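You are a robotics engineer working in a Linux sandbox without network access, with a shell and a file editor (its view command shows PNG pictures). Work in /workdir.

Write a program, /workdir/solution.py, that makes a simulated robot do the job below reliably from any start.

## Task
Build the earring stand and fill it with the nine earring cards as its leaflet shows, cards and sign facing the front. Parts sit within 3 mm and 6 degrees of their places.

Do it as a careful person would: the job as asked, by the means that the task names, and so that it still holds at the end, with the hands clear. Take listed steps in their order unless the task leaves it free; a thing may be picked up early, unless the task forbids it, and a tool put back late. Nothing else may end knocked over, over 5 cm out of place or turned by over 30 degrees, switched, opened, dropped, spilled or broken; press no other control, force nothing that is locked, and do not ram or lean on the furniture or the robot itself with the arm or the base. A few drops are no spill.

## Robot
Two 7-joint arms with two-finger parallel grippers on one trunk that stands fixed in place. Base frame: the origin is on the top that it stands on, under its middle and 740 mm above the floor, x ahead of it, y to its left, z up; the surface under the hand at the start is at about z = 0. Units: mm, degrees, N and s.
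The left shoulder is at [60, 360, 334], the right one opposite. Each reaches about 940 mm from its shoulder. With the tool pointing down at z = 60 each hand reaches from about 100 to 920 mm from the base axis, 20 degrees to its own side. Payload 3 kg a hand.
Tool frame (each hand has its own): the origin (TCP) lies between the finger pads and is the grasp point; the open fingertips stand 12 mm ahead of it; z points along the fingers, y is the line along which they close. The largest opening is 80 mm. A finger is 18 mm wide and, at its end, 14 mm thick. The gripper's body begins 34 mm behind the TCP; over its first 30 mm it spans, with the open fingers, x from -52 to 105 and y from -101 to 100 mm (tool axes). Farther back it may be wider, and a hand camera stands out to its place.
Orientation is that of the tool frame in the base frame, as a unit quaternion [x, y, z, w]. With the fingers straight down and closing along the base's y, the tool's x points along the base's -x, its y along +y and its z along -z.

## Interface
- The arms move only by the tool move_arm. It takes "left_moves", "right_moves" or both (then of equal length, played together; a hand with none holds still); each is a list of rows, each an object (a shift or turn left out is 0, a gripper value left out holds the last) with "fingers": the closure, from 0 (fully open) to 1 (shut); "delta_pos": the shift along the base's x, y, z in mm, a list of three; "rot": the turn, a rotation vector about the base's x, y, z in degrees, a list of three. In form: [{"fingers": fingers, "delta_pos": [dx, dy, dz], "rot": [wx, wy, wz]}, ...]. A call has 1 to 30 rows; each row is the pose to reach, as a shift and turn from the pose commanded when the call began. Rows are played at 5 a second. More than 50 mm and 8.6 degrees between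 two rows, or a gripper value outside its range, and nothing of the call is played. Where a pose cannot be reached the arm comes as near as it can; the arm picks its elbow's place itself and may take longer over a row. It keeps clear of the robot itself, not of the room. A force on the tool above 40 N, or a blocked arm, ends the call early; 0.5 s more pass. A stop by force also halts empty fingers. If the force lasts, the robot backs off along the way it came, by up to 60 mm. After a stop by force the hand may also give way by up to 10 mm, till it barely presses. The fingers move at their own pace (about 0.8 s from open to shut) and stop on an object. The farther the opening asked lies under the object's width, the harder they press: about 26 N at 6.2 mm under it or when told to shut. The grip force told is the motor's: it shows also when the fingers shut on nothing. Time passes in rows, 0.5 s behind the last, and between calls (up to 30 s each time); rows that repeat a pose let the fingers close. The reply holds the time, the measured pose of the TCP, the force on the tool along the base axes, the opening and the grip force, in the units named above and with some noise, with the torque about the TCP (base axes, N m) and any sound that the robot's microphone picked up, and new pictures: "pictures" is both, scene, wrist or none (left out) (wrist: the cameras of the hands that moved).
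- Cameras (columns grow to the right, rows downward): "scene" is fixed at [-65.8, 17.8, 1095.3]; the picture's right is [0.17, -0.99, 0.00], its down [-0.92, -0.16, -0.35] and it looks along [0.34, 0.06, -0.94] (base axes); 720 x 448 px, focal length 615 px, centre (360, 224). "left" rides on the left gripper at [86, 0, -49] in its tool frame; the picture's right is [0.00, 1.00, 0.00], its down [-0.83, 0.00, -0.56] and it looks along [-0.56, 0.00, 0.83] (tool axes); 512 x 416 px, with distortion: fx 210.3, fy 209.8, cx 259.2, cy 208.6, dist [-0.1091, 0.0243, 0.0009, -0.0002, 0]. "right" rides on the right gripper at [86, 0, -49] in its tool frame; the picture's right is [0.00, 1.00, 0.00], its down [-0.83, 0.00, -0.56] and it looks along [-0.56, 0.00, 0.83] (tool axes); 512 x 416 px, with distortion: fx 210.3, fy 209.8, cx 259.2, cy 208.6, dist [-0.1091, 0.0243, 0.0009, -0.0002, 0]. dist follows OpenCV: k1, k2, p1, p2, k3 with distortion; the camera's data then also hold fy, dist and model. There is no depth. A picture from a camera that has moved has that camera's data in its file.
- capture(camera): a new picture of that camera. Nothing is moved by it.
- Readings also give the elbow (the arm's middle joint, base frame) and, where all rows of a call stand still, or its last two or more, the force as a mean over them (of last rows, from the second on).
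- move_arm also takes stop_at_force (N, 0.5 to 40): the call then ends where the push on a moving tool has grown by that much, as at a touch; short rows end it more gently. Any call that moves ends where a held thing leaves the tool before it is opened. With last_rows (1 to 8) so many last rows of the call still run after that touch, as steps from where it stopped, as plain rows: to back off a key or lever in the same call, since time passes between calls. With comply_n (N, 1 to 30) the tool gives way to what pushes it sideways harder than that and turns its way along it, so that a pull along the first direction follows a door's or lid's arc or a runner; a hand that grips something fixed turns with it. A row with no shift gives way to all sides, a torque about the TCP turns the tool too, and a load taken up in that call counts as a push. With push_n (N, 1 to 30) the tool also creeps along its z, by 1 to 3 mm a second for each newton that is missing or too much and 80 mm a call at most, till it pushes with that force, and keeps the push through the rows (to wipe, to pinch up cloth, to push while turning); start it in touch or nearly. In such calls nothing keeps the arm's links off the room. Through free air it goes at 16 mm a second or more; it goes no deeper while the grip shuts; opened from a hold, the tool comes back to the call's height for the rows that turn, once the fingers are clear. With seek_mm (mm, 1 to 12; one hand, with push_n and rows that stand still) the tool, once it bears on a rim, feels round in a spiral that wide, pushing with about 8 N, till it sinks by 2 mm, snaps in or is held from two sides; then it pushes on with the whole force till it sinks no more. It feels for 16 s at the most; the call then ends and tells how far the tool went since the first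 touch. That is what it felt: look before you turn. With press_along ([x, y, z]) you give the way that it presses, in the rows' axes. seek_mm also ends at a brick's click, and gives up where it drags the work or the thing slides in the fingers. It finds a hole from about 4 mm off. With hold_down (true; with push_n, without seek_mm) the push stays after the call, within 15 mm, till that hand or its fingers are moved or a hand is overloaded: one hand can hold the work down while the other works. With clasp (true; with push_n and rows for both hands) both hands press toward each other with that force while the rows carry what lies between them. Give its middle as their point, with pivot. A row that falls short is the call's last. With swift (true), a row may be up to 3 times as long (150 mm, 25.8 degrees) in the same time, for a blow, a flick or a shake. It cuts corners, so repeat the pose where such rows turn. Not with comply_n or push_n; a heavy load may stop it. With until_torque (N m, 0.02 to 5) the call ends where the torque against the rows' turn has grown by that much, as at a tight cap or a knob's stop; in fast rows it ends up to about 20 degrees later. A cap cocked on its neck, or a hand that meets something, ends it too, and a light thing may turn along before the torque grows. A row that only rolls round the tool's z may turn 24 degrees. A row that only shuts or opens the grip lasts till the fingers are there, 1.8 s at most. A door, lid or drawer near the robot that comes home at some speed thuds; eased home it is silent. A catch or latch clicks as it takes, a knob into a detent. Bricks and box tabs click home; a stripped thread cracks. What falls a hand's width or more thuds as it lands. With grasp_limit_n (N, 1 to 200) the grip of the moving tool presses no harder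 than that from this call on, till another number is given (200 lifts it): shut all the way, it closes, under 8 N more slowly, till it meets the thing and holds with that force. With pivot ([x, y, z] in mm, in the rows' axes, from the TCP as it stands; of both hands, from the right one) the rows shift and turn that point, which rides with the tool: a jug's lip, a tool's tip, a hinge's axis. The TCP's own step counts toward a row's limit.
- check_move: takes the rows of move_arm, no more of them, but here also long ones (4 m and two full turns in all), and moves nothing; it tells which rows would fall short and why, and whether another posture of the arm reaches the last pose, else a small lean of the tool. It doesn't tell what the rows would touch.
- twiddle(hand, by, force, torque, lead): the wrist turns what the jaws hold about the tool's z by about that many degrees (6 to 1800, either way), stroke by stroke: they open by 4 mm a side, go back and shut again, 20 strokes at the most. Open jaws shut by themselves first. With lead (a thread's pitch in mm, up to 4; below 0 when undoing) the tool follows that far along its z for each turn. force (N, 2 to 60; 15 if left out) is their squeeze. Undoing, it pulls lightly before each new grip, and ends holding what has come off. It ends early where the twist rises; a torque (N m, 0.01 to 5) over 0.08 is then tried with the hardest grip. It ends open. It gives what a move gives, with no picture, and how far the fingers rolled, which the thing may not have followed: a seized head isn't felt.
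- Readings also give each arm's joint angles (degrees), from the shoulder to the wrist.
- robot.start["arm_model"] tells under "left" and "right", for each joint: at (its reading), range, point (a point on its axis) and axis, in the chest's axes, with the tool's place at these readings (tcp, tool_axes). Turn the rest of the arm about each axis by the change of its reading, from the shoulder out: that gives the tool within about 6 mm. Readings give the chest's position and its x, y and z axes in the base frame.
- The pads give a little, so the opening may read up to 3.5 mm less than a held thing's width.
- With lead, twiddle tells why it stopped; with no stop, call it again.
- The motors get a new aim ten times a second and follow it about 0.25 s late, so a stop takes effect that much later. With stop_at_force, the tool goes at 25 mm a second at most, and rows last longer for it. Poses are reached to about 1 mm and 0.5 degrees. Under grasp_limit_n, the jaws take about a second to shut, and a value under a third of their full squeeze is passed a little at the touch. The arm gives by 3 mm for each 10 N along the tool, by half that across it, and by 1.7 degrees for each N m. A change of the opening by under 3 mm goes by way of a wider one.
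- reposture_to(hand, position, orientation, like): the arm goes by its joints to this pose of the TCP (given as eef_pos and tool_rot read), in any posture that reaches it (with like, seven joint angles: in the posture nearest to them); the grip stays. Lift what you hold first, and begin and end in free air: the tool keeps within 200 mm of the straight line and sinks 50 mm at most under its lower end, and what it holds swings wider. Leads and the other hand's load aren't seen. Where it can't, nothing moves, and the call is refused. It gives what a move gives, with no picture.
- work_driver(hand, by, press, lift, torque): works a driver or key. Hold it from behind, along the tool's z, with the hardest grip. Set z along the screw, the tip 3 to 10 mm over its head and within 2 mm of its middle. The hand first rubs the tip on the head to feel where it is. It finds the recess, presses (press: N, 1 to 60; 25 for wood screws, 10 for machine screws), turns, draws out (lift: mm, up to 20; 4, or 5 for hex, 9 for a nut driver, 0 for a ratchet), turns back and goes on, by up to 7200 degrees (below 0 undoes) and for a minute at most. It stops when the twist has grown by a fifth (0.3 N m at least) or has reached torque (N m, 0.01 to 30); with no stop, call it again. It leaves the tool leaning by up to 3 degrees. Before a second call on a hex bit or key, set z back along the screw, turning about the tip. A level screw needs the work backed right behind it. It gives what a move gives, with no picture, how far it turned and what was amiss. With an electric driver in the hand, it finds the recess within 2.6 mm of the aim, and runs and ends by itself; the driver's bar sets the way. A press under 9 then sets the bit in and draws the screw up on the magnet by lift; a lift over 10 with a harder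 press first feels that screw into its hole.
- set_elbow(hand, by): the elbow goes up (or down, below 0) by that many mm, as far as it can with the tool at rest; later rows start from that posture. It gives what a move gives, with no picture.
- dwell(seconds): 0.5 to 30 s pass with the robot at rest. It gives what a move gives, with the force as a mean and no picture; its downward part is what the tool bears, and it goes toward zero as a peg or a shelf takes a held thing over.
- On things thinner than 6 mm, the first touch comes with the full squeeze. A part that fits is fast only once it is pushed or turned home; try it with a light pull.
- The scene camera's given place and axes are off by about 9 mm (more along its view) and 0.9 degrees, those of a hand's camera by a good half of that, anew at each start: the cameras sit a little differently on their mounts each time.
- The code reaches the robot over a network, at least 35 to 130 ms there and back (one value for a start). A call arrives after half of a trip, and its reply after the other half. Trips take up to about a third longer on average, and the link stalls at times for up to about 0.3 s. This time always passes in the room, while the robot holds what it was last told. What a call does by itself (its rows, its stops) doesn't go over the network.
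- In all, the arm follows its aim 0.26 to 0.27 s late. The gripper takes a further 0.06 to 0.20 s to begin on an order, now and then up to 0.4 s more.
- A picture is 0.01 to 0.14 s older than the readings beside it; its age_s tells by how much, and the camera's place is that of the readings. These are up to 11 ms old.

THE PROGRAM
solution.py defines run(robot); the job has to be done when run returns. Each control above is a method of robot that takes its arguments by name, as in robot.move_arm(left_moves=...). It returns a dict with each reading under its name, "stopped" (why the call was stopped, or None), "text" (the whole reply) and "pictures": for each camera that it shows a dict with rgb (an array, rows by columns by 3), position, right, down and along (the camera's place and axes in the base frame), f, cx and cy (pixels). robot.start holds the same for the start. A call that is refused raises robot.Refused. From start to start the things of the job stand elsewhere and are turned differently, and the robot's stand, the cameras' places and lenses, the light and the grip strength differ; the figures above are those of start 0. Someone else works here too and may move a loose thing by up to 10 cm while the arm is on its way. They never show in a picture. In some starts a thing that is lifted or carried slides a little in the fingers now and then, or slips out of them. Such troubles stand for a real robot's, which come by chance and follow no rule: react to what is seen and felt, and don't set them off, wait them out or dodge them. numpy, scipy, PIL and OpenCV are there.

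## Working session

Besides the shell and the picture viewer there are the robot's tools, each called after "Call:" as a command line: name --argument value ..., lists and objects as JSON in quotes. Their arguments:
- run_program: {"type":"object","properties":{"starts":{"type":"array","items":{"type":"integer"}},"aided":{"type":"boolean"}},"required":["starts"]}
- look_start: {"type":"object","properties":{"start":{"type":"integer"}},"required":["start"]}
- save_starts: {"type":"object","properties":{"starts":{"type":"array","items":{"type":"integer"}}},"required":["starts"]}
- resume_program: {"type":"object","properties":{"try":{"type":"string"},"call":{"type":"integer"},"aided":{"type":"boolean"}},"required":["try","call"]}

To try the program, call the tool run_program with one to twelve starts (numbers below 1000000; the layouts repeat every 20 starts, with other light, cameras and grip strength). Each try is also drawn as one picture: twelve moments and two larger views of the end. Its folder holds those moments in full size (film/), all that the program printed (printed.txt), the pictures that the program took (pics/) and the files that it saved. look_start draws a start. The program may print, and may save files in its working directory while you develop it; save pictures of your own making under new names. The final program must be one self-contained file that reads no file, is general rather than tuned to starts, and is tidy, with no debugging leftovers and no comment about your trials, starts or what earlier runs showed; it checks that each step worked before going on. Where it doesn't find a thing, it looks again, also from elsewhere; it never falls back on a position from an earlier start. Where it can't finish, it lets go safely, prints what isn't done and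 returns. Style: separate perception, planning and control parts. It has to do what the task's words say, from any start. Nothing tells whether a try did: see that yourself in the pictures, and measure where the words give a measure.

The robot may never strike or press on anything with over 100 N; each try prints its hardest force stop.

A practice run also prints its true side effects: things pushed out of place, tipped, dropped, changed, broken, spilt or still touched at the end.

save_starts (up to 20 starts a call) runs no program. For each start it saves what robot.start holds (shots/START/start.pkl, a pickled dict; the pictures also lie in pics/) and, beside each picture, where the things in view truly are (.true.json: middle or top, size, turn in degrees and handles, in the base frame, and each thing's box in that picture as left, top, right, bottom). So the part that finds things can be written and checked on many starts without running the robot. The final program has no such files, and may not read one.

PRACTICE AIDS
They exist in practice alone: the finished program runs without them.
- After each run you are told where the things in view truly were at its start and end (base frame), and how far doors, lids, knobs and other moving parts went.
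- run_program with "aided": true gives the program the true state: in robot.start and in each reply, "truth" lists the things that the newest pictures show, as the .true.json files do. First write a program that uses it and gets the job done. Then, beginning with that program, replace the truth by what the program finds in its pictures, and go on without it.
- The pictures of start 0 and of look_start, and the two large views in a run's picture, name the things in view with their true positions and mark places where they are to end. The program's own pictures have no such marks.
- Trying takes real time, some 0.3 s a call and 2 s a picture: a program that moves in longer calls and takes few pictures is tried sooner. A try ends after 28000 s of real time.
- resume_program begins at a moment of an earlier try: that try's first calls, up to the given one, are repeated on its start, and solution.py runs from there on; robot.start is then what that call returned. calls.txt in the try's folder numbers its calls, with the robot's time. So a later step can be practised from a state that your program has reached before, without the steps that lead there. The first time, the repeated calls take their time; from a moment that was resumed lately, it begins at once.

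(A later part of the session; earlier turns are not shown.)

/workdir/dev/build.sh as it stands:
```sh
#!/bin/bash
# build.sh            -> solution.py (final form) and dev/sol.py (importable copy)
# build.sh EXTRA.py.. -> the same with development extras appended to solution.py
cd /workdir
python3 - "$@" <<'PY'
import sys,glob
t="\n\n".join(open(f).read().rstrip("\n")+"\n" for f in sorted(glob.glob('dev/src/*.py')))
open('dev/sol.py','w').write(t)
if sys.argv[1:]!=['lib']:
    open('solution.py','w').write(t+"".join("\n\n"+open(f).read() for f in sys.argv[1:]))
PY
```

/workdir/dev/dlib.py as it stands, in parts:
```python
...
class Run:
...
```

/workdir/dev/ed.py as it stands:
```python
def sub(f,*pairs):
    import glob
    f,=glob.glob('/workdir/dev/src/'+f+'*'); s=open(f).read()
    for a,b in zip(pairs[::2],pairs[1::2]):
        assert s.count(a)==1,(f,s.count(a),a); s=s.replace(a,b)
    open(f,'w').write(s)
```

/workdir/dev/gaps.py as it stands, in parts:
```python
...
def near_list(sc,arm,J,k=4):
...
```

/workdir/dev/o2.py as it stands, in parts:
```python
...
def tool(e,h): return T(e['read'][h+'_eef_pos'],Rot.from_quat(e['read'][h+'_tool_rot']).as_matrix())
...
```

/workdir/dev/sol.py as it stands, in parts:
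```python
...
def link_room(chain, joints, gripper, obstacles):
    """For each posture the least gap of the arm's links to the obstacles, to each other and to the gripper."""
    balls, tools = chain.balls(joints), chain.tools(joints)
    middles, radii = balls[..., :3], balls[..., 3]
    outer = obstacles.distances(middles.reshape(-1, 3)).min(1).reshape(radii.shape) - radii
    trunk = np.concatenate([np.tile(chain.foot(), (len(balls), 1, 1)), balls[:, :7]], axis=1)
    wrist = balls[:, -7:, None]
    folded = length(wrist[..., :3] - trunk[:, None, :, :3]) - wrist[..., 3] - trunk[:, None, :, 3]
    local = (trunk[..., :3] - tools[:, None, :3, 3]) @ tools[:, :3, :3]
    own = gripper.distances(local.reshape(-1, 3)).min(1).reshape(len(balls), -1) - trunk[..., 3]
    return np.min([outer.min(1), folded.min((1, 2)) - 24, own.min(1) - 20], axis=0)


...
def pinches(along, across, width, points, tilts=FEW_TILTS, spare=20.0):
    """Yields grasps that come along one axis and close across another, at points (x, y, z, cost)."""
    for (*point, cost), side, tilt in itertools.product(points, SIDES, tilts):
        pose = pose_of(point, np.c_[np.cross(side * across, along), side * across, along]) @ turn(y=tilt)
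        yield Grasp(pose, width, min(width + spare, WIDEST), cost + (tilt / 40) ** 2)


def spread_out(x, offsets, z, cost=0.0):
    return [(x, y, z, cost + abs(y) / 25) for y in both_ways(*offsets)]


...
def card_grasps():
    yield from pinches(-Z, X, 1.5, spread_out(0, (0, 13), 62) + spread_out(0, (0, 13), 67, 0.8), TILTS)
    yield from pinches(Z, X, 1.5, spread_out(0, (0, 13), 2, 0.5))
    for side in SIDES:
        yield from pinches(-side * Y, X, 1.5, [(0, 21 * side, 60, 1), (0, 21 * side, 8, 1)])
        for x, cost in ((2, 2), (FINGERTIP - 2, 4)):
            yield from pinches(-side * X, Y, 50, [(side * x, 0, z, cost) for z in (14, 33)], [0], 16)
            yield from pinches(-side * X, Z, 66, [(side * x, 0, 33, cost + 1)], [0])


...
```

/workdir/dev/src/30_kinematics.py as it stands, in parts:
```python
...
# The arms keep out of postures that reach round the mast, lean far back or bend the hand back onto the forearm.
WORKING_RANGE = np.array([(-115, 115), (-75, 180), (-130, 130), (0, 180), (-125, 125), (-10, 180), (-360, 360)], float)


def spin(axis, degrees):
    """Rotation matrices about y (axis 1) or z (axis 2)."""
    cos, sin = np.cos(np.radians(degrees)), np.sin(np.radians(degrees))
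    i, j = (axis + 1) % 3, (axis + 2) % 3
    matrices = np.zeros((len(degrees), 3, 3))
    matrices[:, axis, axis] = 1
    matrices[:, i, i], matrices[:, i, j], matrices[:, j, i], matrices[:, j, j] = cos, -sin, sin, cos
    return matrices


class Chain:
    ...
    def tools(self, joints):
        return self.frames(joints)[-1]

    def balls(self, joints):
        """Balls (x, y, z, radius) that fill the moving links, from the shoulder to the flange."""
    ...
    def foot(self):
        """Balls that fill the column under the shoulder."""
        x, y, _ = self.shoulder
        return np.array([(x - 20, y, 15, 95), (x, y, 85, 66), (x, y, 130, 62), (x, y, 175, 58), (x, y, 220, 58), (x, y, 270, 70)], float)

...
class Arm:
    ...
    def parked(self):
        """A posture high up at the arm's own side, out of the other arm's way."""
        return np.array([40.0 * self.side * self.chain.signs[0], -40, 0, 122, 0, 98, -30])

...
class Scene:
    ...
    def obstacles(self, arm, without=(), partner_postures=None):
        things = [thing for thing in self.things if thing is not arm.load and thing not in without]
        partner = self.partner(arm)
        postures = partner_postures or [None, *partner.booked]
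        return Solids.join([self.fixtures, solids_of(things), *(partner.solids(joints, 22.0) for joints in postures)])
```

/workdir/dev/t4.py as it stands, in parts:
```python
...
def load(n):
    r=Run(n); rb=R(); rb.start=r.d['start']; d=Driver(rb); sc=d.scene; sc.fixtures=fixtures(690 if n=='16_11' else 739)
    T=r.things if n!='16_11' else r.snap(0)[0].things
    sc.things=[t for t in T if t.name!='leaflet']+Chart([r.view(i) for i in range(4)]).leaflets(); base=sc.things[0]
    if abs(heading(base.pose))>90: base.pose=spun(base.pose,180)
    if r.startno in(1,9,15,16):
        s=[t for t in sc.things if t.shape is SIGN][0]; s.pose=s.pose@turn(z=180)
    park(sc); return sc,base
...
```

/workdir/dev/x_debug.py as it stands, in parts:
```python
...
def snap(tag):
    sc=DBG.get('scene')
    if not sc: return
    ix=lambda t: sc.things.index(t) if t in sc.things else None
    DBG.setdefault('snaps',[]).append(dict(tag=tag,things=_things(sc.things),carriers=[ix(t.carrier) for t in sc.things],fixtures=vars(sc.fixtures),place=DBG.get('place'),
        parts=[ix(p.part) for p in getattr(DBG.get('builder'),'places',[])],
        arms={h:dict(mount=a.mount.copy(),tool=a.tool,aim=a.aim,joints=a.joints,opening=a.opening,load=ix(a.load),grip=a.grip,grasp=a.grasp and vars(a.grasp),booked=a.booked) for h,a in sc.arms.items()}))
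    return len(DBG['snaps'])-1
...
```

```bash
cd /workdir && cat dev/x_debug.py dev/x_job.py dev/dlib.py dev/lay.py dev/gaps.py dev/t4.py dev/ev.py dev/ed.py
```

```text
import os,re,pickle,time,traceback
np.set_printoptions(suppress=True,precision=2,linewidth=200)
DBG=dict(views=[],fits=[],marks=[],truth=[]); _out=open('dbg.txt','w')
def P(*a): print(re.sub(r'\[ ','[',re.sub(' +',' ',' '.join(map(str,a)))),file=_out,flush=True)
def _shape(s):
    for k,v in {**globals(),**CARDS}.items():
        if v is s: return k
    return tuple(np.c_[s.low,s.high].ravel())
def _things(T): return [(t.name,_shape(t.shape),t.pose.copy()) for t in T]
def snap(tag):
    sc=DBG.get('scene')
    if not sc: return
    ix=lambda t: sc.things.index(t) if t in sc.things else None
    DBG.setdefault('snaps',[]).append(dict(tag=tag,things=_things(sc.things),carriers=[ix(t.carrier) for t in sc.things],fixtures=vars(sc.fixtures),place=DBG.get('place'),
        parts=[ix(p.part) for p in getattr(DBG.get('builder'),'places',[])],
        arms={h:dict(mount=a.mount.copy(),tool=a.tool,aim=a.aim,joints=a.joints,opening=a.opening,load=ix(a.load),grip=a.grip,grasp=a.grasp and vars(a.grasp),booked=a.booked) for h,a in sc.arms.items()}))
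    return len(DBG['snaps'])-1
class _Robot:
    def __init__(s,r): s.r=r; s.start=r.start; s.Refused=r.Refused; s.n=0; s.t=0; s.last=r.start
    def __getattr__(s,k):
        def f(**kw):
            s.n+=1; rec=dict(n=s.n,k=k,kw=kw,before={h:s.last[h+'_joint angles'] for h in HANDS},snap=len(DBG.get('snaps',[]))-1); DBG.setdefault('calls',[]).append(rec)
            try: rep=getattr(s.r,k)(**kw)
            except s.r.Refused as e: P('REFUSED',s.n,k,str(e)[:200],kw.get('hand'),s.last.get(kw.get('hand','')+'_joint angles'),np.round(kw.get('like',0),1).tolist()); raise
            s.t=rep.get('t',s.t); s.last={**s.last,**rep}
            rec.update(after={h:s.last[h+'_joint angles'] for h in HANDS},t=s.t,stopped=rep.get('stopped'),short=re.findall('arm would meet [^;]*',rep['text']))
            if k=='reposture_to' and not rep['stopped'] and np.abs(np.subtract(kw['like'],rec['after'][kw['hand']])).max()>4: P('NOTE unlike',s.n,np.round(kw['like']),np.round(rec['after'][kw['hand']]))
            if rep.get('stopped') and 'as much as was asked' not in rep['stopped']: P('STOPPED',s.n,k,rep['stopped'][:200])
            odd=[l for l in rep['text'].splitlines() if not l.startswith(('left_','right_','chest','t:','stopped','left joints allow','stops so far','right joints allow')) and k!='capture']
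            if odd: P('TEXT',s.n,k,' | '.join(odd)[:200])
            if k=='capture' and 'truth' in rep: DBG['truth'].append((len(DBG['views']),rep['truth']))
            return rep
        return f
_look=Driver.look
def look(s,arm):
    v=_look(s,arm); v.index=len(DBG['views']); v.hand=arm.hand
    DBG['views'].append(dict(hand=arm.hand,call=s.robot.n,pic={k:x for k,x in v.picture.items() if k!='rgb'},tool=v.tool,cover=vars(v.cover))); DBG['scene']=s.scene
    return v
Driver.look=look
_locate=locate
def locate(freedom,views,things,anchors=(),*m,**k):
    T=list(dict.fromkeys([*freedom.things,*things,*anchors]))
    rec=dict(before=_things(T),n=len(freedom.things),frame=freedom.frame,spread=freedom.spread,views=[v.index for v in views],anchors=[T.index(a) for a in anchors],mounts=[v.mount.copy() for v in views],slack0=[v.slack for v in views])
    a=_locate(freedom,views,things,anchors,*m,**k)
    rec.update(six=freedom.six,slack=[v.slack for v in views],agreed=a); DBG['fits'].append(rec)
    P(f'   fit{len(DBG["fits"])-1}',freedom.things[0].name,rec['views'],freedom.six,'agree %.2f doubt %.2f'%(a,freedom.doubt()))
    return a
def wrap(owner,name,show):
    f=getattr(owner,name) if owner else globals()[name]
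    def g(*a,**k):
        r=f(*a,**k); show(r,*a,**k); return r
    setattr(owner,name,g) if owner else globals().__setitem__(name,g)
def debugged(main):
    def run(robot):
        r=_Robot(robot)
        try: main(r)
        except Exception as e: P('CRASH',traceback.format_exc()); print('CRASH',repr(e))
        finally:
            snap('end'); sc=DBG.pop('scene',None); DBG.pop('builder',None)
            if sc: DBG.update(things=_things(sc.things),mounts={h:a.mount for h,a in sc.arms.items()},start={k:v for k,v in robot.start.items() if k!='pictures'})
            P('END cpu %.0f s, %d views, %d calls, t %.0f'%(time.process_time(),len(DBG['views']),r.n,r.t))
            pickle.dump(DBG,open('dbg.pkl','wb'))
    return run
def _pre(owner,name,show):
    f=getattr(owner,name)
    def g(*a,**k):
        show(*a,**k)
        try: return f(*a,**k)
        except Trouble as e:
            if not hasattr(e,'told'): e.told=1; P('TROUBLE in',name,e,'snap',snap('trouble'))
            raise
    setattr(owner,name,g)
_pre(Builder,'fill',lambda s,p:(DBG.update(place=p.name,builder=s),P('==',p.name,'call',s.driver.robot.n,'t',s.driver.robot.t,'snap',snap('fill'))))
_pre(Builder,'fetch',lambda *a:0); _pre(Builder,'deliver',lambda *a:0)
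wrap(Builder,'hover_over',lambda r,*a:P('  plan',r[0].name,r[0].pose[:3,3],r[1].hand,'grasp',r[2].pose[:3,3],r[2].pose[:3,2],r[2].rock,'cost %.1f'%r[3].cost,r[3].postures[1].round()))
def _glide(r,s,arm,goal,pace=12,guard=None,**k):
    if guard: P('  glide',s.robot.n,arm.hand[0],'TOUCH' if r else '','togo',(goal-arm.tool)[:3,3],'off',(arm.tool-arm.aim)[:3,3],six_of(arm.tool@inverse(arm.aim))[3:],'F',s.robot.last[arm.hand+'_wrist_force'],'w',arm.opening)
wrap(Driver,'glide',_glide)
wrap(Driver,'grip',lambda r,s,arm,p,g:P('  grip',r,arm.opening,'F',s.robot.last[arm.hand+'_wrist_force']))
wrap(Router,'route',lambda r,s,g: r is None and P('  NOROUTE',s.start.round(),g.round().tolist(),'snap',snap('noroute')))
wrap(Driver,'look_at',lambda r,s,arm,*a,**k: r is None and P('  NOVIEW',arm.hand,'snap',snap('noview')))
run=debugged(run)
wrap(Driver,'circle_down',lambda r,s,arm:P('  circle off',(arm.tool-arm.aim)[:3,3],'F',s.robot.last[arm.hand+'_wrist_force']))
import os; os.environ['OMP_NUM_THREADS']=os.environ['OPENBLAS_NUM_THREADS']='1'
import sys,pickle,json,time,glob
sys.path.insert(0,'/workdir/dev')
import sol
from sol import *
from mont import mont
from layouts import truth
np.set_printoptions(suppress=True,precision=2,linewidth=200)
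def true_things(T):
    out=[]
    for t in T:
        n=t['name']; yaw=t['yaw']+90
        if 'cheek' in n: sh=CHEEK
        elif 'post' in n: sh=POST
        elif 'rail' in n: sh=RAIL
        elif 'earring sign' in n: sh=SIGN
        elif 'earring card' in n: sh=CARDS[[k for k in CARDS if k in n][0]]
        elif 'stand base' in n: sh=BASE
        elif 'parts block' in n: sh=HOLDER
        elif 'card block' in n: sh=RACK
        else: continue
        out.append(Thing(n,sh,shift(*t['centre'])@turn(z=yaw)@turn(y=-t['tilt'] if 'earring card' in n else 0)@shift(*-sh.middle)))
    return out
def views_of(run):
    L=pickle.load(open(f'/workdir/runs/{run}/log.pkl','rb')); M={h:GIVEN_MOUNT.copy() for h in HANDS}; V=[]
    for e in L:
        p=e['pic'];h=e['hand']
        ax=Rotation.from_matrix(np.transpose([p[k] for k in('right','down','along')])).as_matrix()
        if 'read' in e:
            r=e['read'];o=OTHER[h]
            tool=pose_of(r[h+'_eef_pos'],ax@GIVEN_MOUNT[:3,:3].T); ot=pose_of(r[o+'_eef_pos'],Rotation.from_quat(r[o+'_tool_rot']).as_matrix())
            cover=Solids.join([Solids.join([HAND,finger_solids(r[h+'_width'])]).at(tool),hand_solids(r[o+'_width']).at(ot)])
        else: tool=pose_of(e['eef'][:3,3],ax@GIVEN_MOUNT[:3,:3].T); cover=Solids(**e['cover'])
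        V.append(View(p,tool,M[h],cover)); V[-1].hand=h; V[-1].name=e['name']
    return V,M
def draw(view,subjects,things,sc=2,crop=True,pad=25,label=''):
    im=cv2.resize(np.clip(view.picture['rgb'][...,::-1]*(150/np.exp(view.table_colour[1])),0,255).astype('u1'),None,fx=sc,fy=sc,interpolation=cv2.INTER_CUBIC); P=[]
    for t in subjects:
        l=Outline(t,view,things)
        if not len(l.point): continue
        l.measure(2.); m=l.misses(); P+=list(l.pixel)
        for p,w,e in zip(l.pixel,l.worth,m):
            c=(0,255,0) if w>.3 and abs(e)<.7 else (0,255,255) if w>.3 and abs(e)<1.3 else (0,0,255)
            q=np.round((p+.5)*sc-.5).astype(int); im[q[1],q[0]]=c
            if sc>=2: im[q[1]:q[1]+2,q[0]:q[0]+2]=c
    if crop and P:
        lo=np.maximum((np.min(P,0)-pad)*sc,0).astype(int);hi=((np.max(P,0)+pad)*sc).astype(int); im=im[lo[1]:hi[1],lo[0]:hi[0]]
    if view.pose[2,1]>0: im=im[::-1,::-1]
    im=im.copy(); cv2.putText(im,label,(3,14),0,.5,(0,255,255),1)
    return im
FLAT=lambda a,b:(a,a,0,0,0,b)
def face_rows(t,v,T):
    l=Outline(t,v,T)
    if not len(l.point): return []
    l.measure(2.); e=t.shape.edges; rows=[]; m=l.misses()
    for i in np.flatnonzero(l.worth>.5):
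        k=np.flatnonzero((length(e.point-l.local[0][i])<1e-6))[0]; r={}
        for n in e.normals[k]:
            a=np.abs(n).argmax()
            key=('xyz'[a]+'+-'[int(n[a]<0)],round(e.point[k][a],2)) if abs(n[a])>.9999 and t.shape is not POST or a==2 else ('r',0)
            r[key]=r.get(key,0)+(dot(n,l.local[2][i])*l.scale[i])*(np.sign(n[a]) if key[0]!='r' else .5 if t.shape is POST else 1)
        rows.append((r,m[i]))
    return rows
def faces(rows):
    keys=sorted({k for r,_ in rows for k in r}); A=np.array([[r.get(k,0) for k in keys] for r,_ in rows]); b=np.array([m for _,m in rows]); x=np.zeros(len(keys))
    for c in(2,1,.5,.5):
        w=1/(1+((b-A@x)/c)**2); H=(A.T*w)@A+np.eye(len(keys))*.3; x=np.linalg.solve(H,(A.T*w)@b)
    sd=np.sqrt(np.diag(np.linalg.inv(H)))
    print('  '.join(f'{k[0]}{k[1]:g}>{k[1]+d:.2f}' for k,d,s in zip(keys,x,sd) if s<.5))
def shape_of(k): return Shape('white',[k]) if isinstance(k,tuple) else CARDS[k] if k in CARDS else getattr(sol,k)
def things_of(L): return [Thing(n,shape_of(k),p.copy()) for n,k,p in L]
class Run:
    def __init__(s,n):
        s.dir='/workdir/runs/%03d_start%d'%tuple(map(int,n.split('_'))); s.d=pickle.load(open(s.dir+'/dbg.pkl','rb')); s.startno=int(s.dir.split('start')[1])
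        s.pics=sorted((f for f in glob.glob(s.dir+'/pics/*.png') if '/000_' not in f),key=lambda f:int(os.path.basename(f).split('_')[0]))
        s.mounts=s.d['mounts']; s.things=things_of(s.d['things'])
    def view(s,i,mount=None):
        e=s.d['views'][i]; v=View(dict(e['pic'],rgb=cv2.imread(s.pics[i])[...,::-1].copy()),e['tool'],s.mounts[e['hand']] if mount is None else mount,Solids(**e['cover'])); v.hand=e['hand']; v.index=i%len(s.pics); return v
    def fit(s,k,after=True):
        r=s.d['fits'][k]; T=things_of(r['before']); V=[s.view(i,m) for i,m in zip(r['views'],r['mounts'])]; f=Freedom(T[:r['n']],r['frame'],r['spread'])
        for v,sl in zip(V,r['slack' if after else 'slack0']): v.slack=sl
        if after: f.set(r['six'])
        return f,V,T,[T[i] for i in r['anchors']]
    def snap(s,k):
        class R: start=s.d['start']
        e=s.d['snaps'][k]; d=Driver(R); sc=d.scene; sc.things=things_of(e['things']); sc.fixtures=Solids(**e['fixtures'])
        g=lambda i:None if i is None else sc.things[i]
        for t,c in zip(sc.things,e['carriers']): t.carrier=g(c)
        for h,a in e['arms'].items(): vars(sc.arms[h]).update(a,load=g(a['load']),grasp=a['grasp'] and Grasp(**a['grasp']))
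        places=leaflet_places(sc.things[0]) if sc.things else []
        for p,i in zip(places,e['parts']): p.part=g(i)
        return sc,places,next((p for p in places if p.name==e['place']),None)
def show_fits(r,ks,cols=4,W=400,H=330,after=True):
    ims=[]
    for k in ks:
        f,V,T,A=r.fit(k,after)
        for v in V:
            im=draw(v,f.things,T,sc=3,pad=30); c=min(W/im.shape[1],H/im.shape[0]); im=cv2.resize(im,None,fx=c,fy=c,interpolation=cv2.INTER_AREA)
            cv2.putText(im,f'{k}/{v.index}',(3,14),0,.5,(0,255,255),1); ims.append(im)
    mont(ims,cols,'/workdir/view/a.png')
def show_views(r,ks,cols=3,c=1):
    ims=[]
    for k in ks:
        v=r.view(k); ims.append(cv2.resize(draw(v,[],[],sc=1,label=f'{v.index} {v.hand}'),None,fx=c,fy=c,interpolation=cv2.INTER_AREA))
    mont(ims,cols,'/workdir/view/a.png')
from dlib import *
RUNS=['12_0','12_1','11_2']+[f'12_{s}' for s in range(3,10)]+['13_10','16_11']+[f'13_{s}' for s in (12,13,14,15,16,17,18)]+['11_19']
if __name__=='__main__':
  for n in RUNS:
    r=Run(n)
    print(r.startno,' '.join('%s(%d,%d,%d)'%(t.name[:5],*t.pose[:2,3],heading(t.pose)) for t in r.things if t.name in('base','parts block','card block','rail','sign')), 'sh',r.d['start']['arm_model']['left']['point'][0])
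from dlib import *
NAMES='sh sh sh sh up65 up125 up180 up240 e3 e4 el el el f305 f230 f180 f130 f75 wm w l-35 l15 l70'.split()
def near_list(sc,arm,J,k=4):
    ch=arm.chain; b=ch.balls(J)[0]; T=ch.tools(J)[0]; o=sc.partner(arm); g=hand_solids(arm.opening).at(T)
    oth=[('Ofoot%d'%i,x) for i,x in enumerate(o.chain.foot())]+[('O'+n,x) for n,x in zip(NAMES,o.chain.balls(o.joints)[0])]
    own=[('foot%d'%i,x) for i,x in enumerate(ch.foot())]+list(zip(NAMES[:7],b[:7]))
    out=[]; mast=Solids.boxes([(-70,45,-45,45,0,1200)]); GN='h0 h1 h2 knob cam cam2 f f f f f f'.split()
    for n,x in oth+own:
        for i in range(0 if n[0]=='O' else 16,len(b)): out.append((length(b[i,:3]-x[:3])-b[i,3]-x[3],NAMES[i],n))
        d=g.distances(x[None,:3])[0]-x[3]; out.append((d.min(),GN[d.argmin()],n))
    if 0: out+=[(d,n,'mast') for d,n in zip(mast.distances(b[:,:3])[:,0]-b[:,3],NAMES)]+[(d,n,'mast') for d,n in zip(g.gaps(mast,300),GN)]
    return ' '.join('%s~%s:%d'%(a,c,d) for d,a,c in sorted(out)[:k])
if __name__=='__main__':
  for n,ks in(('17_3',(12,13)),('17_4',(14,15)),('17_17',(14,15,16,21,23,24,25))):
    r=Run(n)
    for k in ks:
        sc,_,_=r.snap(k); a=sc.arms['right']; print(n,k,a.joints.round(),a.tool[:3,3].round(),near_list(sc,a,a.joints))
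  sc,_,_=Run('17_19').snap(0); a=sc.arms['right']
  for j in([24,-15,-5,165,74,51,-35],[17.1,5.2,3.2,164,105.2,58.8,-25.5],[-80,56.9,86.9,166.2,-25.3,14.2,37.5]): print(a.chain.tools(j)[0][:3,3],near_list(sc,a,np.array(j,float)))
  T=a.chain.tools([-80,56.9,86.9,166.2,-25.3,14.2,37.5])[0]; j=nearest_posture(a.chain,T,np.array([24,-15,-5,165,74,51,-35.])); print(j,near_list(sc,a,j))
from dlib import *
from lay import RUNS
class R: pass
def load(n):
    r=Run(n); rb=R(); rb.start=r.d['start']; d=Driver(rb); sc=d.scene; sc.fixtures=fixtures(690 if n=='16_11' else 739)
    T=r.things if n!='16_11' else r.snap(0)[0].things
    sc.things=[t for t in T if t.name!='leaflet']+Chart([r.view(i) for i in range(4)]).leaflets(); base=sc.things[0]
    if abs(heading(base.pose))>90: base.pose=spun(base.pose,180)
    if r.startno in(1,9,15,16):
        s=[t for t in sc.things if t.shape is SIGN][0]; s.pose=s.pose@turn(z=180)
    park(sc); return sc,base
def setj(a,j):
    a.joints=j; a.tool=a.chain.tools(j)[0]
    if a.load: a.load.pose=a.tool@a.grip
def park(sc):
    for a in sc.arms.values(): a.load=None; setj(a,a.parked)
def go(sc,a,j):
    w=Router(sc,a).route(j); a.trail=(a.joints,*(w or ())); setj(a,j); return '' if w else '!'
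def gs(g): return '%.0f'%np.degrees(np.arccos(np.clip(-g.pose[2,2],-1,1)))+('R%d'%g.rock if g.rock else '')
def simulate(sc,parts,p):
    x=next(heapq.merge(*(Relay(sc,t,p).fetches() for t in parts),key=cost_of),None)
    if not x: return 'NONE',parts[0]
    cost,(t,arm,g,f)=x; s='%s%.0f/%s'%(arm.hand[0],cost,gs(g)); arm.opening=g.opening; s+=go(sc,arm,f.postures[0])
    arm.load,arm.grasp,arm.grip,arm.opening=t,g,inverse(g.pose),g.width; setj(arm,f.postures[0])
    for _ in range(5):
        rl=Relay(sc,t,p); d=rl.delivery(arm)
        if d and d.cost<9: break
        h=next(rl.handovers(arm),None)
        if not h:
            if not d: s+='>NOMEET'
            break
        g,give,take=h; o=sc.partner(arm); o.opening=g.opening; s+='>'+go(sc,arm,give.postures[1])+go(sc,o,take.postures[0])+gs(g)+'(%.0f,%d)'%(give.cost+take.cost,t.middle[2])
        arm.load=None; setj(arm,give.postures[0]); o.load,o.grasp,o.grip,o.opening=t,g,inverse(g.pose),g.width; setj(o,take.postures[1]); s+=go(sc,arm,arm.parked); arm=o
    if d: s+=go(sc,arm,d.postures[0])
    park(sc); return s,t
if __name__=='__main__':
  for n in ([RUNS[int(k)] for k in sys.argv[1:]] or RUNS):
    sc,base=load(n); out=[];t0=time.time()
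    for p in leaflet_places(base):
        s,t=simulate(sc,[t for t in sc.things if t.shape is p.shape and t.carrier is not base],p); out.append(s)
        t.pose=p.at_rest(); t.carrier=base; p.part=t
    print(n,' '.join(out),round(time.time()-t0),flush=True)
import sys,glob,re,collections
n=sys.argv[1]; D=[f'runs/{n}_start{s}' for s in sys.argv[2:]] or sorted(glob.glob(f'runs/{n}_start*'),key=lambda d:int(d.split('start')[1]))
for d in D:
    L=open(d+'/dbg.txt').read().splitlines(); c=lambda k:sum(k in l for l in L)
    print('===',d.split('start')[1],'refused',c('REFUSED'),'noroute',c('NOROUTE'),'noview',c('NOVIEW'),*[l[4:] for l in L if l.startswith('END')])
    ev=collections.OrderedDict(); p='survey'
    for l in L:
        if l.startswith('=='): p=re.sub(r'card on the | call.*','',l[3:])
        elif re.match('STOPPED|TEXT|TROUBLE|SLIP |CRASH|NOTE',l):
            l=re.sub(r'\|? ?hardest press.*|hand out of reach.*?: the arm would|; the commanded.*|; short by.*| to the place of the .*(?= snap)|stopped in row \d+ ','',l)
            if len(l.split())>3 or l.startswith(('CRASH','NOTE')): ev.setdefault((p,re.sub(r'[\d.]+','',l)),[]).append(l)
    for (p,_),v in list(ev.items())[:14]: print(f'  [{p}]',v[0][:130],f'x{len(v)}' if len(v)>1 else '')
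def sub(f,*pairs):
    import glob
    f,=glob.glob('/workdir/dev/src/'+f+'*'); s=open(f).read()
    for a,b in zip(pairs[::2],pairs[1::2]):
        assert s.count(a)==1,(f,s.count(a),a); s=s.replace(a,b)
    open(f,'w').write(s)
```

```bash
cd /workdir && cat dev/x_probe.py
```

```text
import re,pickle
def run(robot):
    d=Driver(robot); sc=d.scene; sc.fixtures=Solids.join([fixtures(735),Solids.boxes([(150,900,-1000,-200,0,225),(150,900,-200,280,0,75),(500,900,-1000,380,0,285)])]); L,R=sc.arms['left'],sc.arms['right']; out=[]
    DOWN=turn(y=180)
    def rec(**k): out.append(dict(k,joints={h:a.joints for h,a in sc.arms.items()})); pickle.dump(out,open('probe.pkl','wb'))
    def goto(arm,T):
        f=best_postures(arm,[T],arm.gripper(),sc.obstacles(arm)); return f and hand_room(arm.gripper(),[T],sc.obstacles(arm))[0]>5 and d.travel(arm,f[1][0])
    def push(arm,T,tag):
        if not goto(arm,T): return
        rep=d.read(robot.move_arm(**{arm.hand+'_moves':[dict(delta_pos=[-6*k,0,0]) for k in range(1,27)]})); rec(tag=tag,hand=arm.hand,text=rep['text'])
        arm.aim=arm.tool; d.play(arm,rows_to(arm.aim,T,25),T)
    d.make_way_for(R)
    for q1 in (0,-40):
        d.park(R); d.travel(L,np.array([q1,-45,0,95,0,110,-30.]))
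        for tilt,yaw in ((0,90),(25,90),(-20,90),(0,-90)):
            for y in (300,360,430,490):
                for z in ((110,150,220) if q1==0 else (130,)):
                    push(R,shift(360,y,z)@turn(x=tilt)@turn(z=yaw)@DOWN,('P1',q1,tilt,yaw,y,z))
    d.park(R); d.park(L)
    for yaw in (90,-90):
      for tilt in (0,-25,25):
        for y,z in ((360,110),(430,60),(430,160),(360,230)): push(L,shift(380,y,z)@turn(x=tilt)@turn(z=yaw)@DOWN,('P2',tilt,yaw,y,z))
    # folded postures
    rnd=np.random.default_rng(0); ch=L.chain; d.park(L); n=0; g=L.gripper(); far=Solids.boxes([(5000,5001,0,1,0,1)])
    while n<70:
        j=np.array([-75,rnd.uniform(-40,60),rnd.uniform(-90,90),rnd.uniform(145,172),rnd.uniform(-140,140),rnd.uniform(-30,90),rnd.uniform(-200,110)])
        T=ch.tools(j)[0]; b=ch.balls(j)[0]; room=link_room(ch,j,g,far)[0]+24
        if T[2,3]<130 or (b[:,2]-b[:,3]).min()<60 or T[1,3]<480 or b[:,0].min()<-120 or not(0<room<45 or room>45 and j[5]<-5 and n%3==0): continue
        k=j-(0,0,0,25,0,0,0); k[5]=max(k[5],10)
        if link_room(ch,k,g,far)[0]<30 or not d.travel(L,k): continue
        n+=1
        try: t=d.read(robot.reposture_to(hand='left',position=T[:3,3].tolist(),orientation=Rotation.from_matrix(T[:3,:3]).as_quat().tolist(),like=j.tolist()))['stopped']
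        except robot.Refused: t='refused'
        rec(tag=('P3',),hand='left',text=t,like=j); L.aim=L.tool
        if t!='refused' and np.abs(L.joints-j).max()<20: d.reposture(L,k)
```

```bash
cd /workdir && dev/build.sh lib && dev/py - <<'E'
from gaps import *
import re
out=pickle.load(open('/workdir/runs/023_start1/probe.pkl','rb'))
sc,_,_=Run('17_3').snap(0)
for e in out:
    for h,a in sc.arms.items(): a.joints=e['joints'][h]; a.tool=a.chain.tools(a.joints)[0]; a.opening=80
    a=sc.arms[e['hand']]
    if e['tag'][0]!='P3':
        m=re.findall('would meet ([^;]*)',e['text']); st=re.findall('stopped[^\n]*',e['text'])
        print(e['tag'],a.tool[:3,3].round(),(m[0][:22] if m else '-'),st[0][:30] if st and 'None' not in st[0] else '',near_list(sc,a,a.joints,3))
E
```

```text
('P1', 0, 0, 90, 300, 110) [250. 300. 110.] the robot's body  wm~Osh:7 h2~Ofoot5:28 h2~Ofoot4:34
('P1', 0, 0, 90, 300, 150) [209. 300. 149.] the other arm  h2~Ofoot5:-15 h2~Ofoot4:-2 h1~Ofoot3:4
('P1', 0, 0, 90, 300, 220) [226. 299. 220.] the other arm  h1~Ofoot5:4 h2~Osh:6 h2~Osh:7
('P1', 0, 0, 90, 360, 110) [264. 360. 111.] the other arm  wm~Osh:-2 wm~Osh:6 f75~Osh:13
('P1', 0, 0, 90, 360, 150) [228. 360. 151.] the other arm  h2~Ofoot5:-4 wm~Osh:3 h1~Ofoot4:7
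('P1', 0, 0, 90, 360, 220) [231. 361. 222.] the other arm  h1~Ofoot5:-1 h2~Osh:10 h2~Osh:11
('P1', 0, 25, 90, 300, 110) [239. 300. 109.] the robot's body  wm~Osh:37 h1~Ofoot2:38 h1~Ofoot3:39
('P1', 0, 25, 90, 300, 150) [208. 299. 151.] -  h2~Osh:14 h2~Ofoot5:16 h1~Ofoot4:18
('P1', 0, 25, 90, 300, 220) [214. 301. 220.] the other arm  h2~Osh:-5 h1~Ofoot5:6 h2~Osh:11
('P1', 0, 25, 90, 360, 110) [262. 361. 111.] the robot's body  wm~Osh:7 f75~Osh:29 wm~Ofoot5:34
('P1', 0, 25, 90, 360, 150) [227. 359. 151.] the other arm  h2~Ofoot5:-2 wm~Osh:3 h1~Ofoot4:7
('P1', 0, 25, 90, 360, 220) [227. 360. 220.] the other arm  h1~Ofoot5:-5 h2~Osh:6 h2~Osh:7
('P1', 0, 25, 90, 430, 110) [254. 429. 110.] the other arm  wm~Ofoot5:-7 f75~Osh:-2 wm~Osh:-1
('P1', 0, 25, 90, 430, 150) [225. 429. 150.] the other arm  h2~Ofoot5:-6 wm~Osh:0 h2~Ofoot4:4
('P1', 0, 25, 90, 430, 220) [240. 429. 220.] the other arm  wm~Osh:3 h2~Ofoot5:8 h2~Osh:19
('P1', 0, -20, 90, 300, 110) [260. 300. 110.] the other arm  wm~Osh:0 wm~Osh:6 wm~Ofoot5:19
('P1', 0, -20, 90, 300, 150) [227. 301. 151.] the other arm  h2~Ofoot5:-4 h2~Ofoot4:7 wm~Osh:8
('P1', 0, -20, 90, 300, 220) [227. 301. 220.] the other arm  h1~Ofoot5:-3 h2~Osh:6 h2~Osh:7
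('P1', 0, 0, -90, 300, 110) [251. 299. 110.] the robot's body  wm~Osh:23 h2~Ofoot5:30 h2~Ofoot4:35
('P1', 0, 0, -90, 300, 150) [215. 299. 151.] the other arm  h2~Ofoot5:-10 h2~Ofoot4:2 wm~Osh:7
('P1', 0, 0, -90, 300, 220) [215. 299. 220.] the other arm  h1~Ofoot5:-5 h2~Osh:-4 h2~Osh:-4
('P1', 0, 0, -90, 360, 110) [261. 359. 110.] the robot's body  wm~Osh:10 wm~Osh:24 wm~Ofoot5:32
('P1', 0, 0, -90, 360, 150) [228. 359. 149.] the other arm  h2~Ofoot5:-4 wm~Osh:3 h1~Ofoot4:7
('P1', 0, 0, -90, 360, 220) [226. 359. 220.] the other arm  h1~Ofoot5:-5 h2~Osh:6 h2~Osh:6
('P1', -40, 0, 90, 300, 130) [222. 300. 129.] the other arm  h2~Ofoot5:-2 h2~Ofoot4:7 l15~Osh:8
('P1', -40, 0, 90, 360, 130) [283. 360. 130.] the other arm  wm~Osh:6 h2~Ofoot5:51 wm~Osh:52
('P1', -40, 25, 90, 300, 130) [209. 300. 131.] the robot's body  h1~Ofoot3:15 h2~Ofoot4:21 h2~Osh:21
('P1', -40, 25, 90, 360, 130) [229. 360. 129.] the other arm  h2~Ofoot5:2 h1~Ofoot3:9 h2~Ofoot4:9
('P1', -40, 25, 90, 430, 130) [244. 431. 130.] the other arm  wm~Osh:5 h2~Ofoot5:18 h2~Ofoot4:24
('P1', -40, -20, 90, 300, 130) [295. 299. 130.] the other arm  wm~Osh:7 wm~Osh:48 h2~Osh:56
('P1', -40, 0, -90, 300, 130) [216. 299. 130.] the other arm  h2~Ofoot5:-7 h2~Ofoot4:2 l15~Osh:2
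('P1', -40, 0, -90, 360, 130) [283. 360. 131.] the other arm  wm~Osh:7 h2~Ofoot5:52 wm~Osh:53
('P2', 0, 90, 360, 110) [321. 358. 109.] -  w~sh:44 h2~sh:80 w~sh:92
('P2', 0, 90, 430, 60) [290. 428.  61.] -  w~sh:45 l-35~sh:65 h1~foot1:70
('P2', 0, 90, 430, 160) [305. 430. 160.] -  w~sh:43 h2~sh:47 h2~foot5:78
('P2', 0, 90, 360, 230) [308. 360. 231.] the robot's body  h2~sh:36 w~sh:59 h2~sh:70
('P2', -25, 90, 360, 110) [301. 361. 110.] -  w~sh:43 h2~sh:65 h2~foot5:74
('P2', -25, 90, 430, 60) [246. 430.  59.] -  w~sh:43 h1~foot1:43 h1~foot2:47
('P2', -25, 90, 430, 160) [248. 430. 161.] -  h2~sh:36 w~sh:44 h2~foot5:45
('P2', -25, 90, 360, 230) [272. 360. 230.] the robot's body  h2~sh:-10 h2~sh:29 h1~foot5:40
('P2', 25, 90, 360, 110) [314. 359. 111.] - stopped in row 13 (left hand): w~sh:42 h2~sh:82 h2~foot5:86
('P2', 25, 90, 430, 160) [347. 430. 161.] -  f75~sh:39 wm~sh:48 f130~up65:51
('P2', 25, 90, 360, 230) [299. 360. 230.] the robot's body  h2~sh:34 w~sh:44 h2~sh:64
('P2', 0, -90, 360, 110) [320. 359. 109.] -  w~sh:43 h2~sh:79 w~sh:92
('P2', 0, -90, 430, 60) [288. 430.  59.] -  w~sh:45 l-35~sh:62 h1~foot1:69
('P2', 0, -90, 430, 160) [305. 431. 161.] -  w~sh:43 h2~sh:45 h2~sh:77
('P2', 0, -90, 360, 230) [292. 360. 231.] -  f75~sh:2 wm~sh:9 h2~sh:9
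('P2', -25, -90, 360, 110) [300. 362. 110.] -  w~sh:43 h2~sh:65 h2~foot5:74
('P2', -25, -90, 430, 60) [245. 431.  58.] -  w~sh:43 h1~foot1:44 h1~foot2:47
('P2', -25, -90, 430, 160) [249. 429. 160.] -  h2~sh:37 w~sh:44 h2~foot5:46
('P2', -25, -90, 360, 230) [271. 360. 230.] the robot's body  h2~sh:-13 h2~sh:27 h1~foot5:38
('P2', 25, -90, 360, 110) [316. 359. 110.] the robot's body  f75~sh:17 f75~sh:21 wm~sh:23
('P2', 25, -90, 430, 60) [288. 430.  60.] -  wm~foot5:4 f75~sh:10 f75~sh:15
('P2', 25, -90, 430, 160) [328. 431. 161.] the robot's body  f75~sh:13 f75~sh:17 wm~sh:19
('P2', 25, -90, 360, 230) [284. 359. 229.] the robot's body  h2~sh:10 f75~sh:24 wm~sh:28
```

```bash
cd /workdir && dev/py - <<'E'
from gaps import *
import re
out=pickle.load(open('/workdir/runs/023_start1/probe.pkl','rb'))
sc,_,_=Run('17_3').snap(0)
rows=[]
for e in out:
    for h,a in sc.arms.items(): a.joints=e['joints'][h]; a.tool=a.chain.tools(a.joints)[0]; a.opening=80
    a=sc.arms[e['hand']]
    if e['tag'][0]=='P3':
        dv=np.abs(a.joints-e['like']).max()
        rows.append(((e['text'] or ('ok' if dv<4 else 'unlike%d'%dv))[:14],e['like'][3:].round(),near_list(sc,a,e['like'],2)))
for r in sorted(rows,key=lambda r:r[0]): print(*r)
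E
grep -o "stopped in row 13[^\"]*" -a runs/023_start1/probe.pkl | head -2 | cut -c1-200
```

```text
ok [147.  63. -19. -78.] l-35~sh:239 w~sh:247
ok [164. -85.  87.   8.] f75~sh:39 f130~up65:52
ok [ 169.  -70.   89. -188.] f75~sh:14 wm~sh:30
ok [ 145. -125.  -27.  -22.] f130~up65:155 f130~up125:156
ok [ 162. -107.   -4.   83.] f75~sh:29 wm~sh:47
ok [ 167. -105.   15.    1.] f75~sh:28 wm~sh:44
ok [ 158.   90.   -9. -144.] w~sh:168 l-35~sh:177
ok [168. -78.  69.  30.] f75~sh:24 wm~sh:36
ok [ 171. -123.   80. -113.] f75~sh:5 wm~sh:20
ok [153. 107. -23.   1.] h2~sh:174 l-35~sh:179
ok [ 169.  -85.   51. -183.] f75~sh:23 f75~sh:31
ok [160.  68.  -6.  69.] l-35~sh:186 w~sh:189
ok [ 170. -115.   14.   81.] f75~sh:35 f75~sh:41
ok [156. -63. -16.  93.] f75~sh:87 f130~up65:94
ok [165. -90.  88.  51.] f75~sh:20 wm~sh:36
ok [ 151.   43.  -23. -111.] w~sh:172 l-35~sh:206
ok [ 163.  -85.   10. -191.] f75~sh:16 wm~sh:34
ok [167. -72.  89.  50.] f75~sh:39 f130~up65:47
ok [ 169. -105.   33. -118.] f75~sh:10 wm~sh:27
ok [ 171.   26.   83. -156.] h1~foot5:39 h0~foot4:53
ok [167. -53.   1.  71.] f75~sh:31 wm~sh:45
ok [154.  79. -22. -81.] l-35~sh:212 l-35~sh:213
ok [169. -39.  68.  93.] f75~sh:24 wm~sh:34
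ok [165. -40.  -8. -65.] f75~sh:36 wm~sh:46
ok [ 168. -104.  -12.  -69.] f75~sh:5 wm~sh:23
ok [171. -16.  63.  74.] f75~sh:37 wm~sh:38
ok [149.  53. -10. -23.] w~up65:248 w~sh:248
ok [167. -47.  56. 104.] f75~sh:22 wm~sh:35
ok [ 170. -121.   34.   33.] f75~sh:40 f75~sh:49
ok [ 172. -134.   83. -164.] f75~sh:39 wm~sh:40
ok [166. -39.  69. -10.] f75~sh:28 wm~sh:37
ok [168. -94.  71.  91.] f75~sh:21 wm~sh:36
ok [169. -39.  55.  76.] f75~sh:43 wm~sh:52
ok [ 153.   89.  -23. -106.] l-35~sh:181 w~sh:187
ok [163. -54.  -5.  66.] f75~sh:32 wm~sh:47
ok [165. -73.  71.  66.] f75~sh:19 wm~sh:36
ok [148.  44. -20. -94.] w~sh:195 l-35~sh:229
ok [168. -83.   7.  86.] f75~sh:19 wm~sh:35
ok [ 171.  -53.   65. -180.] f75~sh:38 f75~sh:46
ok [ 165.  -93.    1. -199.] f75~sh:28 wm~sh:44
ok [ 157.   70.  -29. -114.] w~sh:160 l-35~sh:172
ok [ 164.  -86.   36. -117.] f75~sh:42 f130~up65:52
ok [172. -97. -14.  94.] f75~sh:26 f130~up65:32
ok [ 164. -119.  -21.   45.] f75~sh:63 f75~sh:73
ok [163. -87. -23.  66.] f75~sh:33 wm~sh:49
ok [165. -76.  34.  32.] f75~sh:39 f130~up65:51
ok [ 158. -108.  -30.   95.] f75~sh:101 f130~up125:102
ok [ 158.  -70.   28. -192.] f75~sh:39 f130~sh:54
ok [ 163. -105.   76.  -30.] f75~sh:34 wm~sh:51
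ok [ 160.  -70.   15. -171.] f75~sh:31 f130~sh:48
ok [169. -79. -25.  79.] f75~sh:15 wm~sh:27
refused [170. -75. -26.   7.] f75~sh:6 wm~sh:17
refused [172. -40.  50.  67.] f75~sh:0 wm~sh:10
refused [167. -97.  15. -42.] f75~sh:8 wm~sh:23
unlike10 [ 168. -102.  -29.  -51.] f75~sh:31 f75~sh:38
unlike12 [163. -86.  62.  81.] f75~sh:18 wm~sh:36
unlike14 [ 165.  125.  -12. -190.] l-35~sh:63 l15~sh:79
unlike30 [ 168.  -92.  -11. -200.] f75~sh:36 f75~sh:39
unlike4 [169.  -2. -11. -60.] wm~sh:78 f75~sh:79
unlike4 [170. -32.  64.  18.] f75~sh:26 wm~sh:34
unlike4 [ 164.  -48.   81. -163.] f75~sh:37 wm~sh:49
unlike4 [155. -24. -20. -72.] f130~up125:158 f130~up180:167
unlike4 [148. 104. -12. -32.] l-35~sh:189 l15~sh:206
unlike5 [ 150.   80.   -9. -196.] w~sh:187 l-35~sh:199
unlike5 [ 171.  -98.   70. -113.] wm~foot5:20 f75~sh:27
unlike5 [ 169. -111.  -29.  -76.] f75~sh:52 f130~up65:52
unlike5 [ 169. -105.   61. -127.] f75~sh:22 f75~sh:33
unlike6 [ 169.  -25.    9. -161.] f75~sh:39 wm~sh:44
unlike6 [162. -83.  76. -33.] f75~sh:21 wm~sh:39
unlike8 [ 159. -120.  -16.  -12.] f130~up125:105 f75~sh:108
stopped in row 13 (left hand): the arm was blocked (arm near the robot's body); the commanded pose is now the measured one
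```

```bash
cd /workdir && dev/py - <<'E'
from ed import sub
sub('30','(-125, 125), (-10, 180)','(-125, 125), (-22, 180)',
'''        """Balls that fill the column under the shoulder."""
        x, y, _ = self.shoulder
        return np.array([(x - 20, y, 15, 95), (x, y, 85, 66), (x, y, 130, 62), (x, y, 175, 58), (x, y, 220, 58), (x, y, 270, 70)], float)''',
'''        """Balls that fill the column under the shoulder, with the room that the robot keeps round it."""
        return np.array([(*self.shoulder[:2], z, radius) for z, radius in ((70, 116), (175, 58), (220, 58), (270, 66))])''',
'''        """A posture high up at the arm's own side, out of the other arm's way."""
        return np.array([40.0 * self.side * self.chain.signs[0], -40, 0, 122, 0, 98, -30])''',
'''        return PARKED''',
'''def spin(''','''PARKED = np.array([0.0, -45, 0, 95, 0, 110, -30])


def spin(''',
'joints, 22.0)','joints, 8.0)')
sub('31','''    trunk = np.concatenate([np.tile(chain.foot(), (len(balls), 1, 1)), balls[:, :7]], axis=1)''','''    trunk = np.concatenate([np.tile(chain.foot(), (len(balls), 1, 1)), balls[:, :7] + (0, 0, 0, 14)], axis=1)''',
'folded.min((1, 2)) - 24, own.min(1) - 20','folded.min((1, 2)) - 2, own.min(1) - 10')
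sub('32','''    yield from pinches(Z, X, 1.5, spread_out(0, (0, 13), 2, 0.5))
''','''    yield from pinches(Z, X, 1.5, spread_out(0, (0, 13), 2, 0.5))
    yield from pinches(-Z, Y, 50, [(0, 0, 56, 2)], spare=16)
''')
E
dev/build.sh lib; (dev/py dev/t4.py 0 1 2 3 4 5 6 7 8 9 > /tmp/a.txt 2>&1 &  dev/py dev/t4.py 10 11 12 13 14 15 16 17 18 19 > /tmp/b.txt 2>&1; wait); cat /tmp/a.txt /tmp/b.txt
```

```text
12_0 r5/8 l2/8 r1/0 l1/0 l1/8 r1/0 r1/0 r2/0 r3/0 r4/0 r5/0 r3/0 NONE r20/25>180(4,309)>0(3,226) l1/0 r1/12 l1/8 20
12_1 l3/8 l1/8 r1/16 l2/16 r2/8 r1/0 r1/0 l1/0 r2/0 r2/0 r3/0 r2/0 r4/0 r4/16 l1/0 r1/0 r1/16 11
11_2 r13/8>!45(1,283) r11/8>90(2,184) r8/16 r4/8 l2/16 l2/0 l2/25 l3/25 l4/25 l10/16 l26/0>180(3,229)>90(2,391)>8(2,376) l5/45 NONE l27/0>180(3,229)>90(2,391)>25(2,371) l1/12 l1/12 l1/0 25
12_3 r3/8 l1/8 l1/8 l1/0 l1/0 r1/0 r1/0 r2/0 r3/8 NONE r3/8 r2/0 l12/90>0(2,379) r20/25>180(4,309)>0(6,306) l1/0 r1/12 l2/0R-7 22
12_4 l3/8 l1/8 r2/16 l1/8 r3/25 r1/0 r1/0 r1/0 r2/0 r4/0 r5/0 r2/0 NONE l8/45 l1/0 r1/0 r1/0 18
12_5 l3/8 l1/8 r1/0 r2/8 l2/16 r1/0 r1/0 r1/0 r2/0 r3/0 r5/8 r2/0 r22/35>180(3,224)>0(3,230) r5/8 l1/0 r1/0 r1/0 15
12_6 l5/8 l2/16 l1/0 r1/16 r2/8 l1/0 r1/0 r1/0 r2/0 r3/8 r3/0 r2/0 l4/16 r3/0 r1/0 l1/0 l11/0R-20 16
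12_7 r3/8 l1/8 r1/0 l1/0 r2/25 r1/0 r1/0 r1/0 l2/0 l3/0 r3/8 r2/0 r4/0 r3/0 r1/0 l1/0 r3/0R14 14
12_8 l3/8 l2/16 r1/8 l2/0 r5/8 l1/0 r1/0 r1/0 r2/0 l3/8 r2/0 r2/0 r2/0 r3/0 l1/0 r1/0 r2/0R7 16
12_9 l3/8 l1/8 r1/16 l4/8 r4/8 r1/0 r1/0 r1/0 r2/0 r3/0 r5/0 r3/0 NONE r6/8 l1/0 r1/0 l2/16 18
13_10 r3/8 l1/8 r1/0 r1/16 r2/25 l1/0 r1/0 l1/0 r2/0 r3/0 r2/0 r2/0 r3/0 r3/0 l1/0 r1/0 r4/0R14 13
16_11 r18/90>90(2,400)>0(1,387) l10/16 l1/8 r1/0 r1/8 r2/0 r1/0 r2/16 r4/16 NONE r5/8 r4/0 r10/16 r21/25>180(4,229)>0(4,230) l1/0 l1/12 r5/0R14 27
13_12 r15/8>!45(1,283) r12/0>90(2,364) l8/25 l4/25 l2/16 l2/0 l2/25 l3/25 l4/25 l10/16 l26/0>180(3,230)>90(2,391)>8(2,376) l5/45 NONE l27/0>180(3,230)>90(2,391)>16(1,372) l1/12 l1/25 l4/0R-7 26
13_13 r4/80 l17/0>90(1,353)>16(1,354) r1/8 l1/8 r3/16 r1/0 r1/0 l1/0 r2/0 r3/0 r3/0 r2/0 r3/0 r4/16 l1/0 l1/0 r2/0R7 15
13_14 l7/80 r3/0 r4/0 r1/8 r2/16 l3/25 l3/0 l4/35 l5/45 l28/35>90(3,224)>90(4,251)>0(1,390) l7/25 l9/45 l14/90>0(2,209) l27/25>180(3,230)>90(2,391)>0(1,379) l1/12 l1/0 l1/0 27
13_15 l4/90! r2/8 r3/8 r1/0 r1/8 l3/25 l3/0 l4/25 l5/45 l27/35>90(3,221)>90(4,251)>0(1,390) l6/25 l9/45 l14/90>0(2,209) l12/45 l1/0 l1/0 l1/16 22
13_16 l4/8 l1/8 r1/8 r1/0 l1/0 r1/0 r1/0 r1/0 r3/0 r19/25>180(4,303)>0(4,230) r3/8 r2/0 l12/90>0(2,379) r20/25>180(4,309)>0(5,226) r1/0 l1/0 l1/8 21
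13_17 r4/8 r1/8 l1/0 r1/16 r1/16 r1/0 r1/0 r2/0 r2/0 NONE r2/0 r3/0 l12/90>0(2,379) r20/25>180(4,309)>0(6,306) r1/0 l1/0 l2/0 23
13_18 l5/8! l11/8>90(2,354) r1/16 r2/16 r2/8 r1/0 r1/0 r1/0 r3/0 r2/0 r22/45>180(3,225)>16(3,229) r3/0 NONE r4/0 l1/0 l1/0 l1/8 21
11_19 l3/8 l1/8 l1/8 r1/0 r6/25 r1/0 r1/0 r2/0 r2/0 r4/0 r3/0 r2/0 NONE r19/35>180(4,304)>16(3,310) l1/0 r1/0 r1/0 23
```

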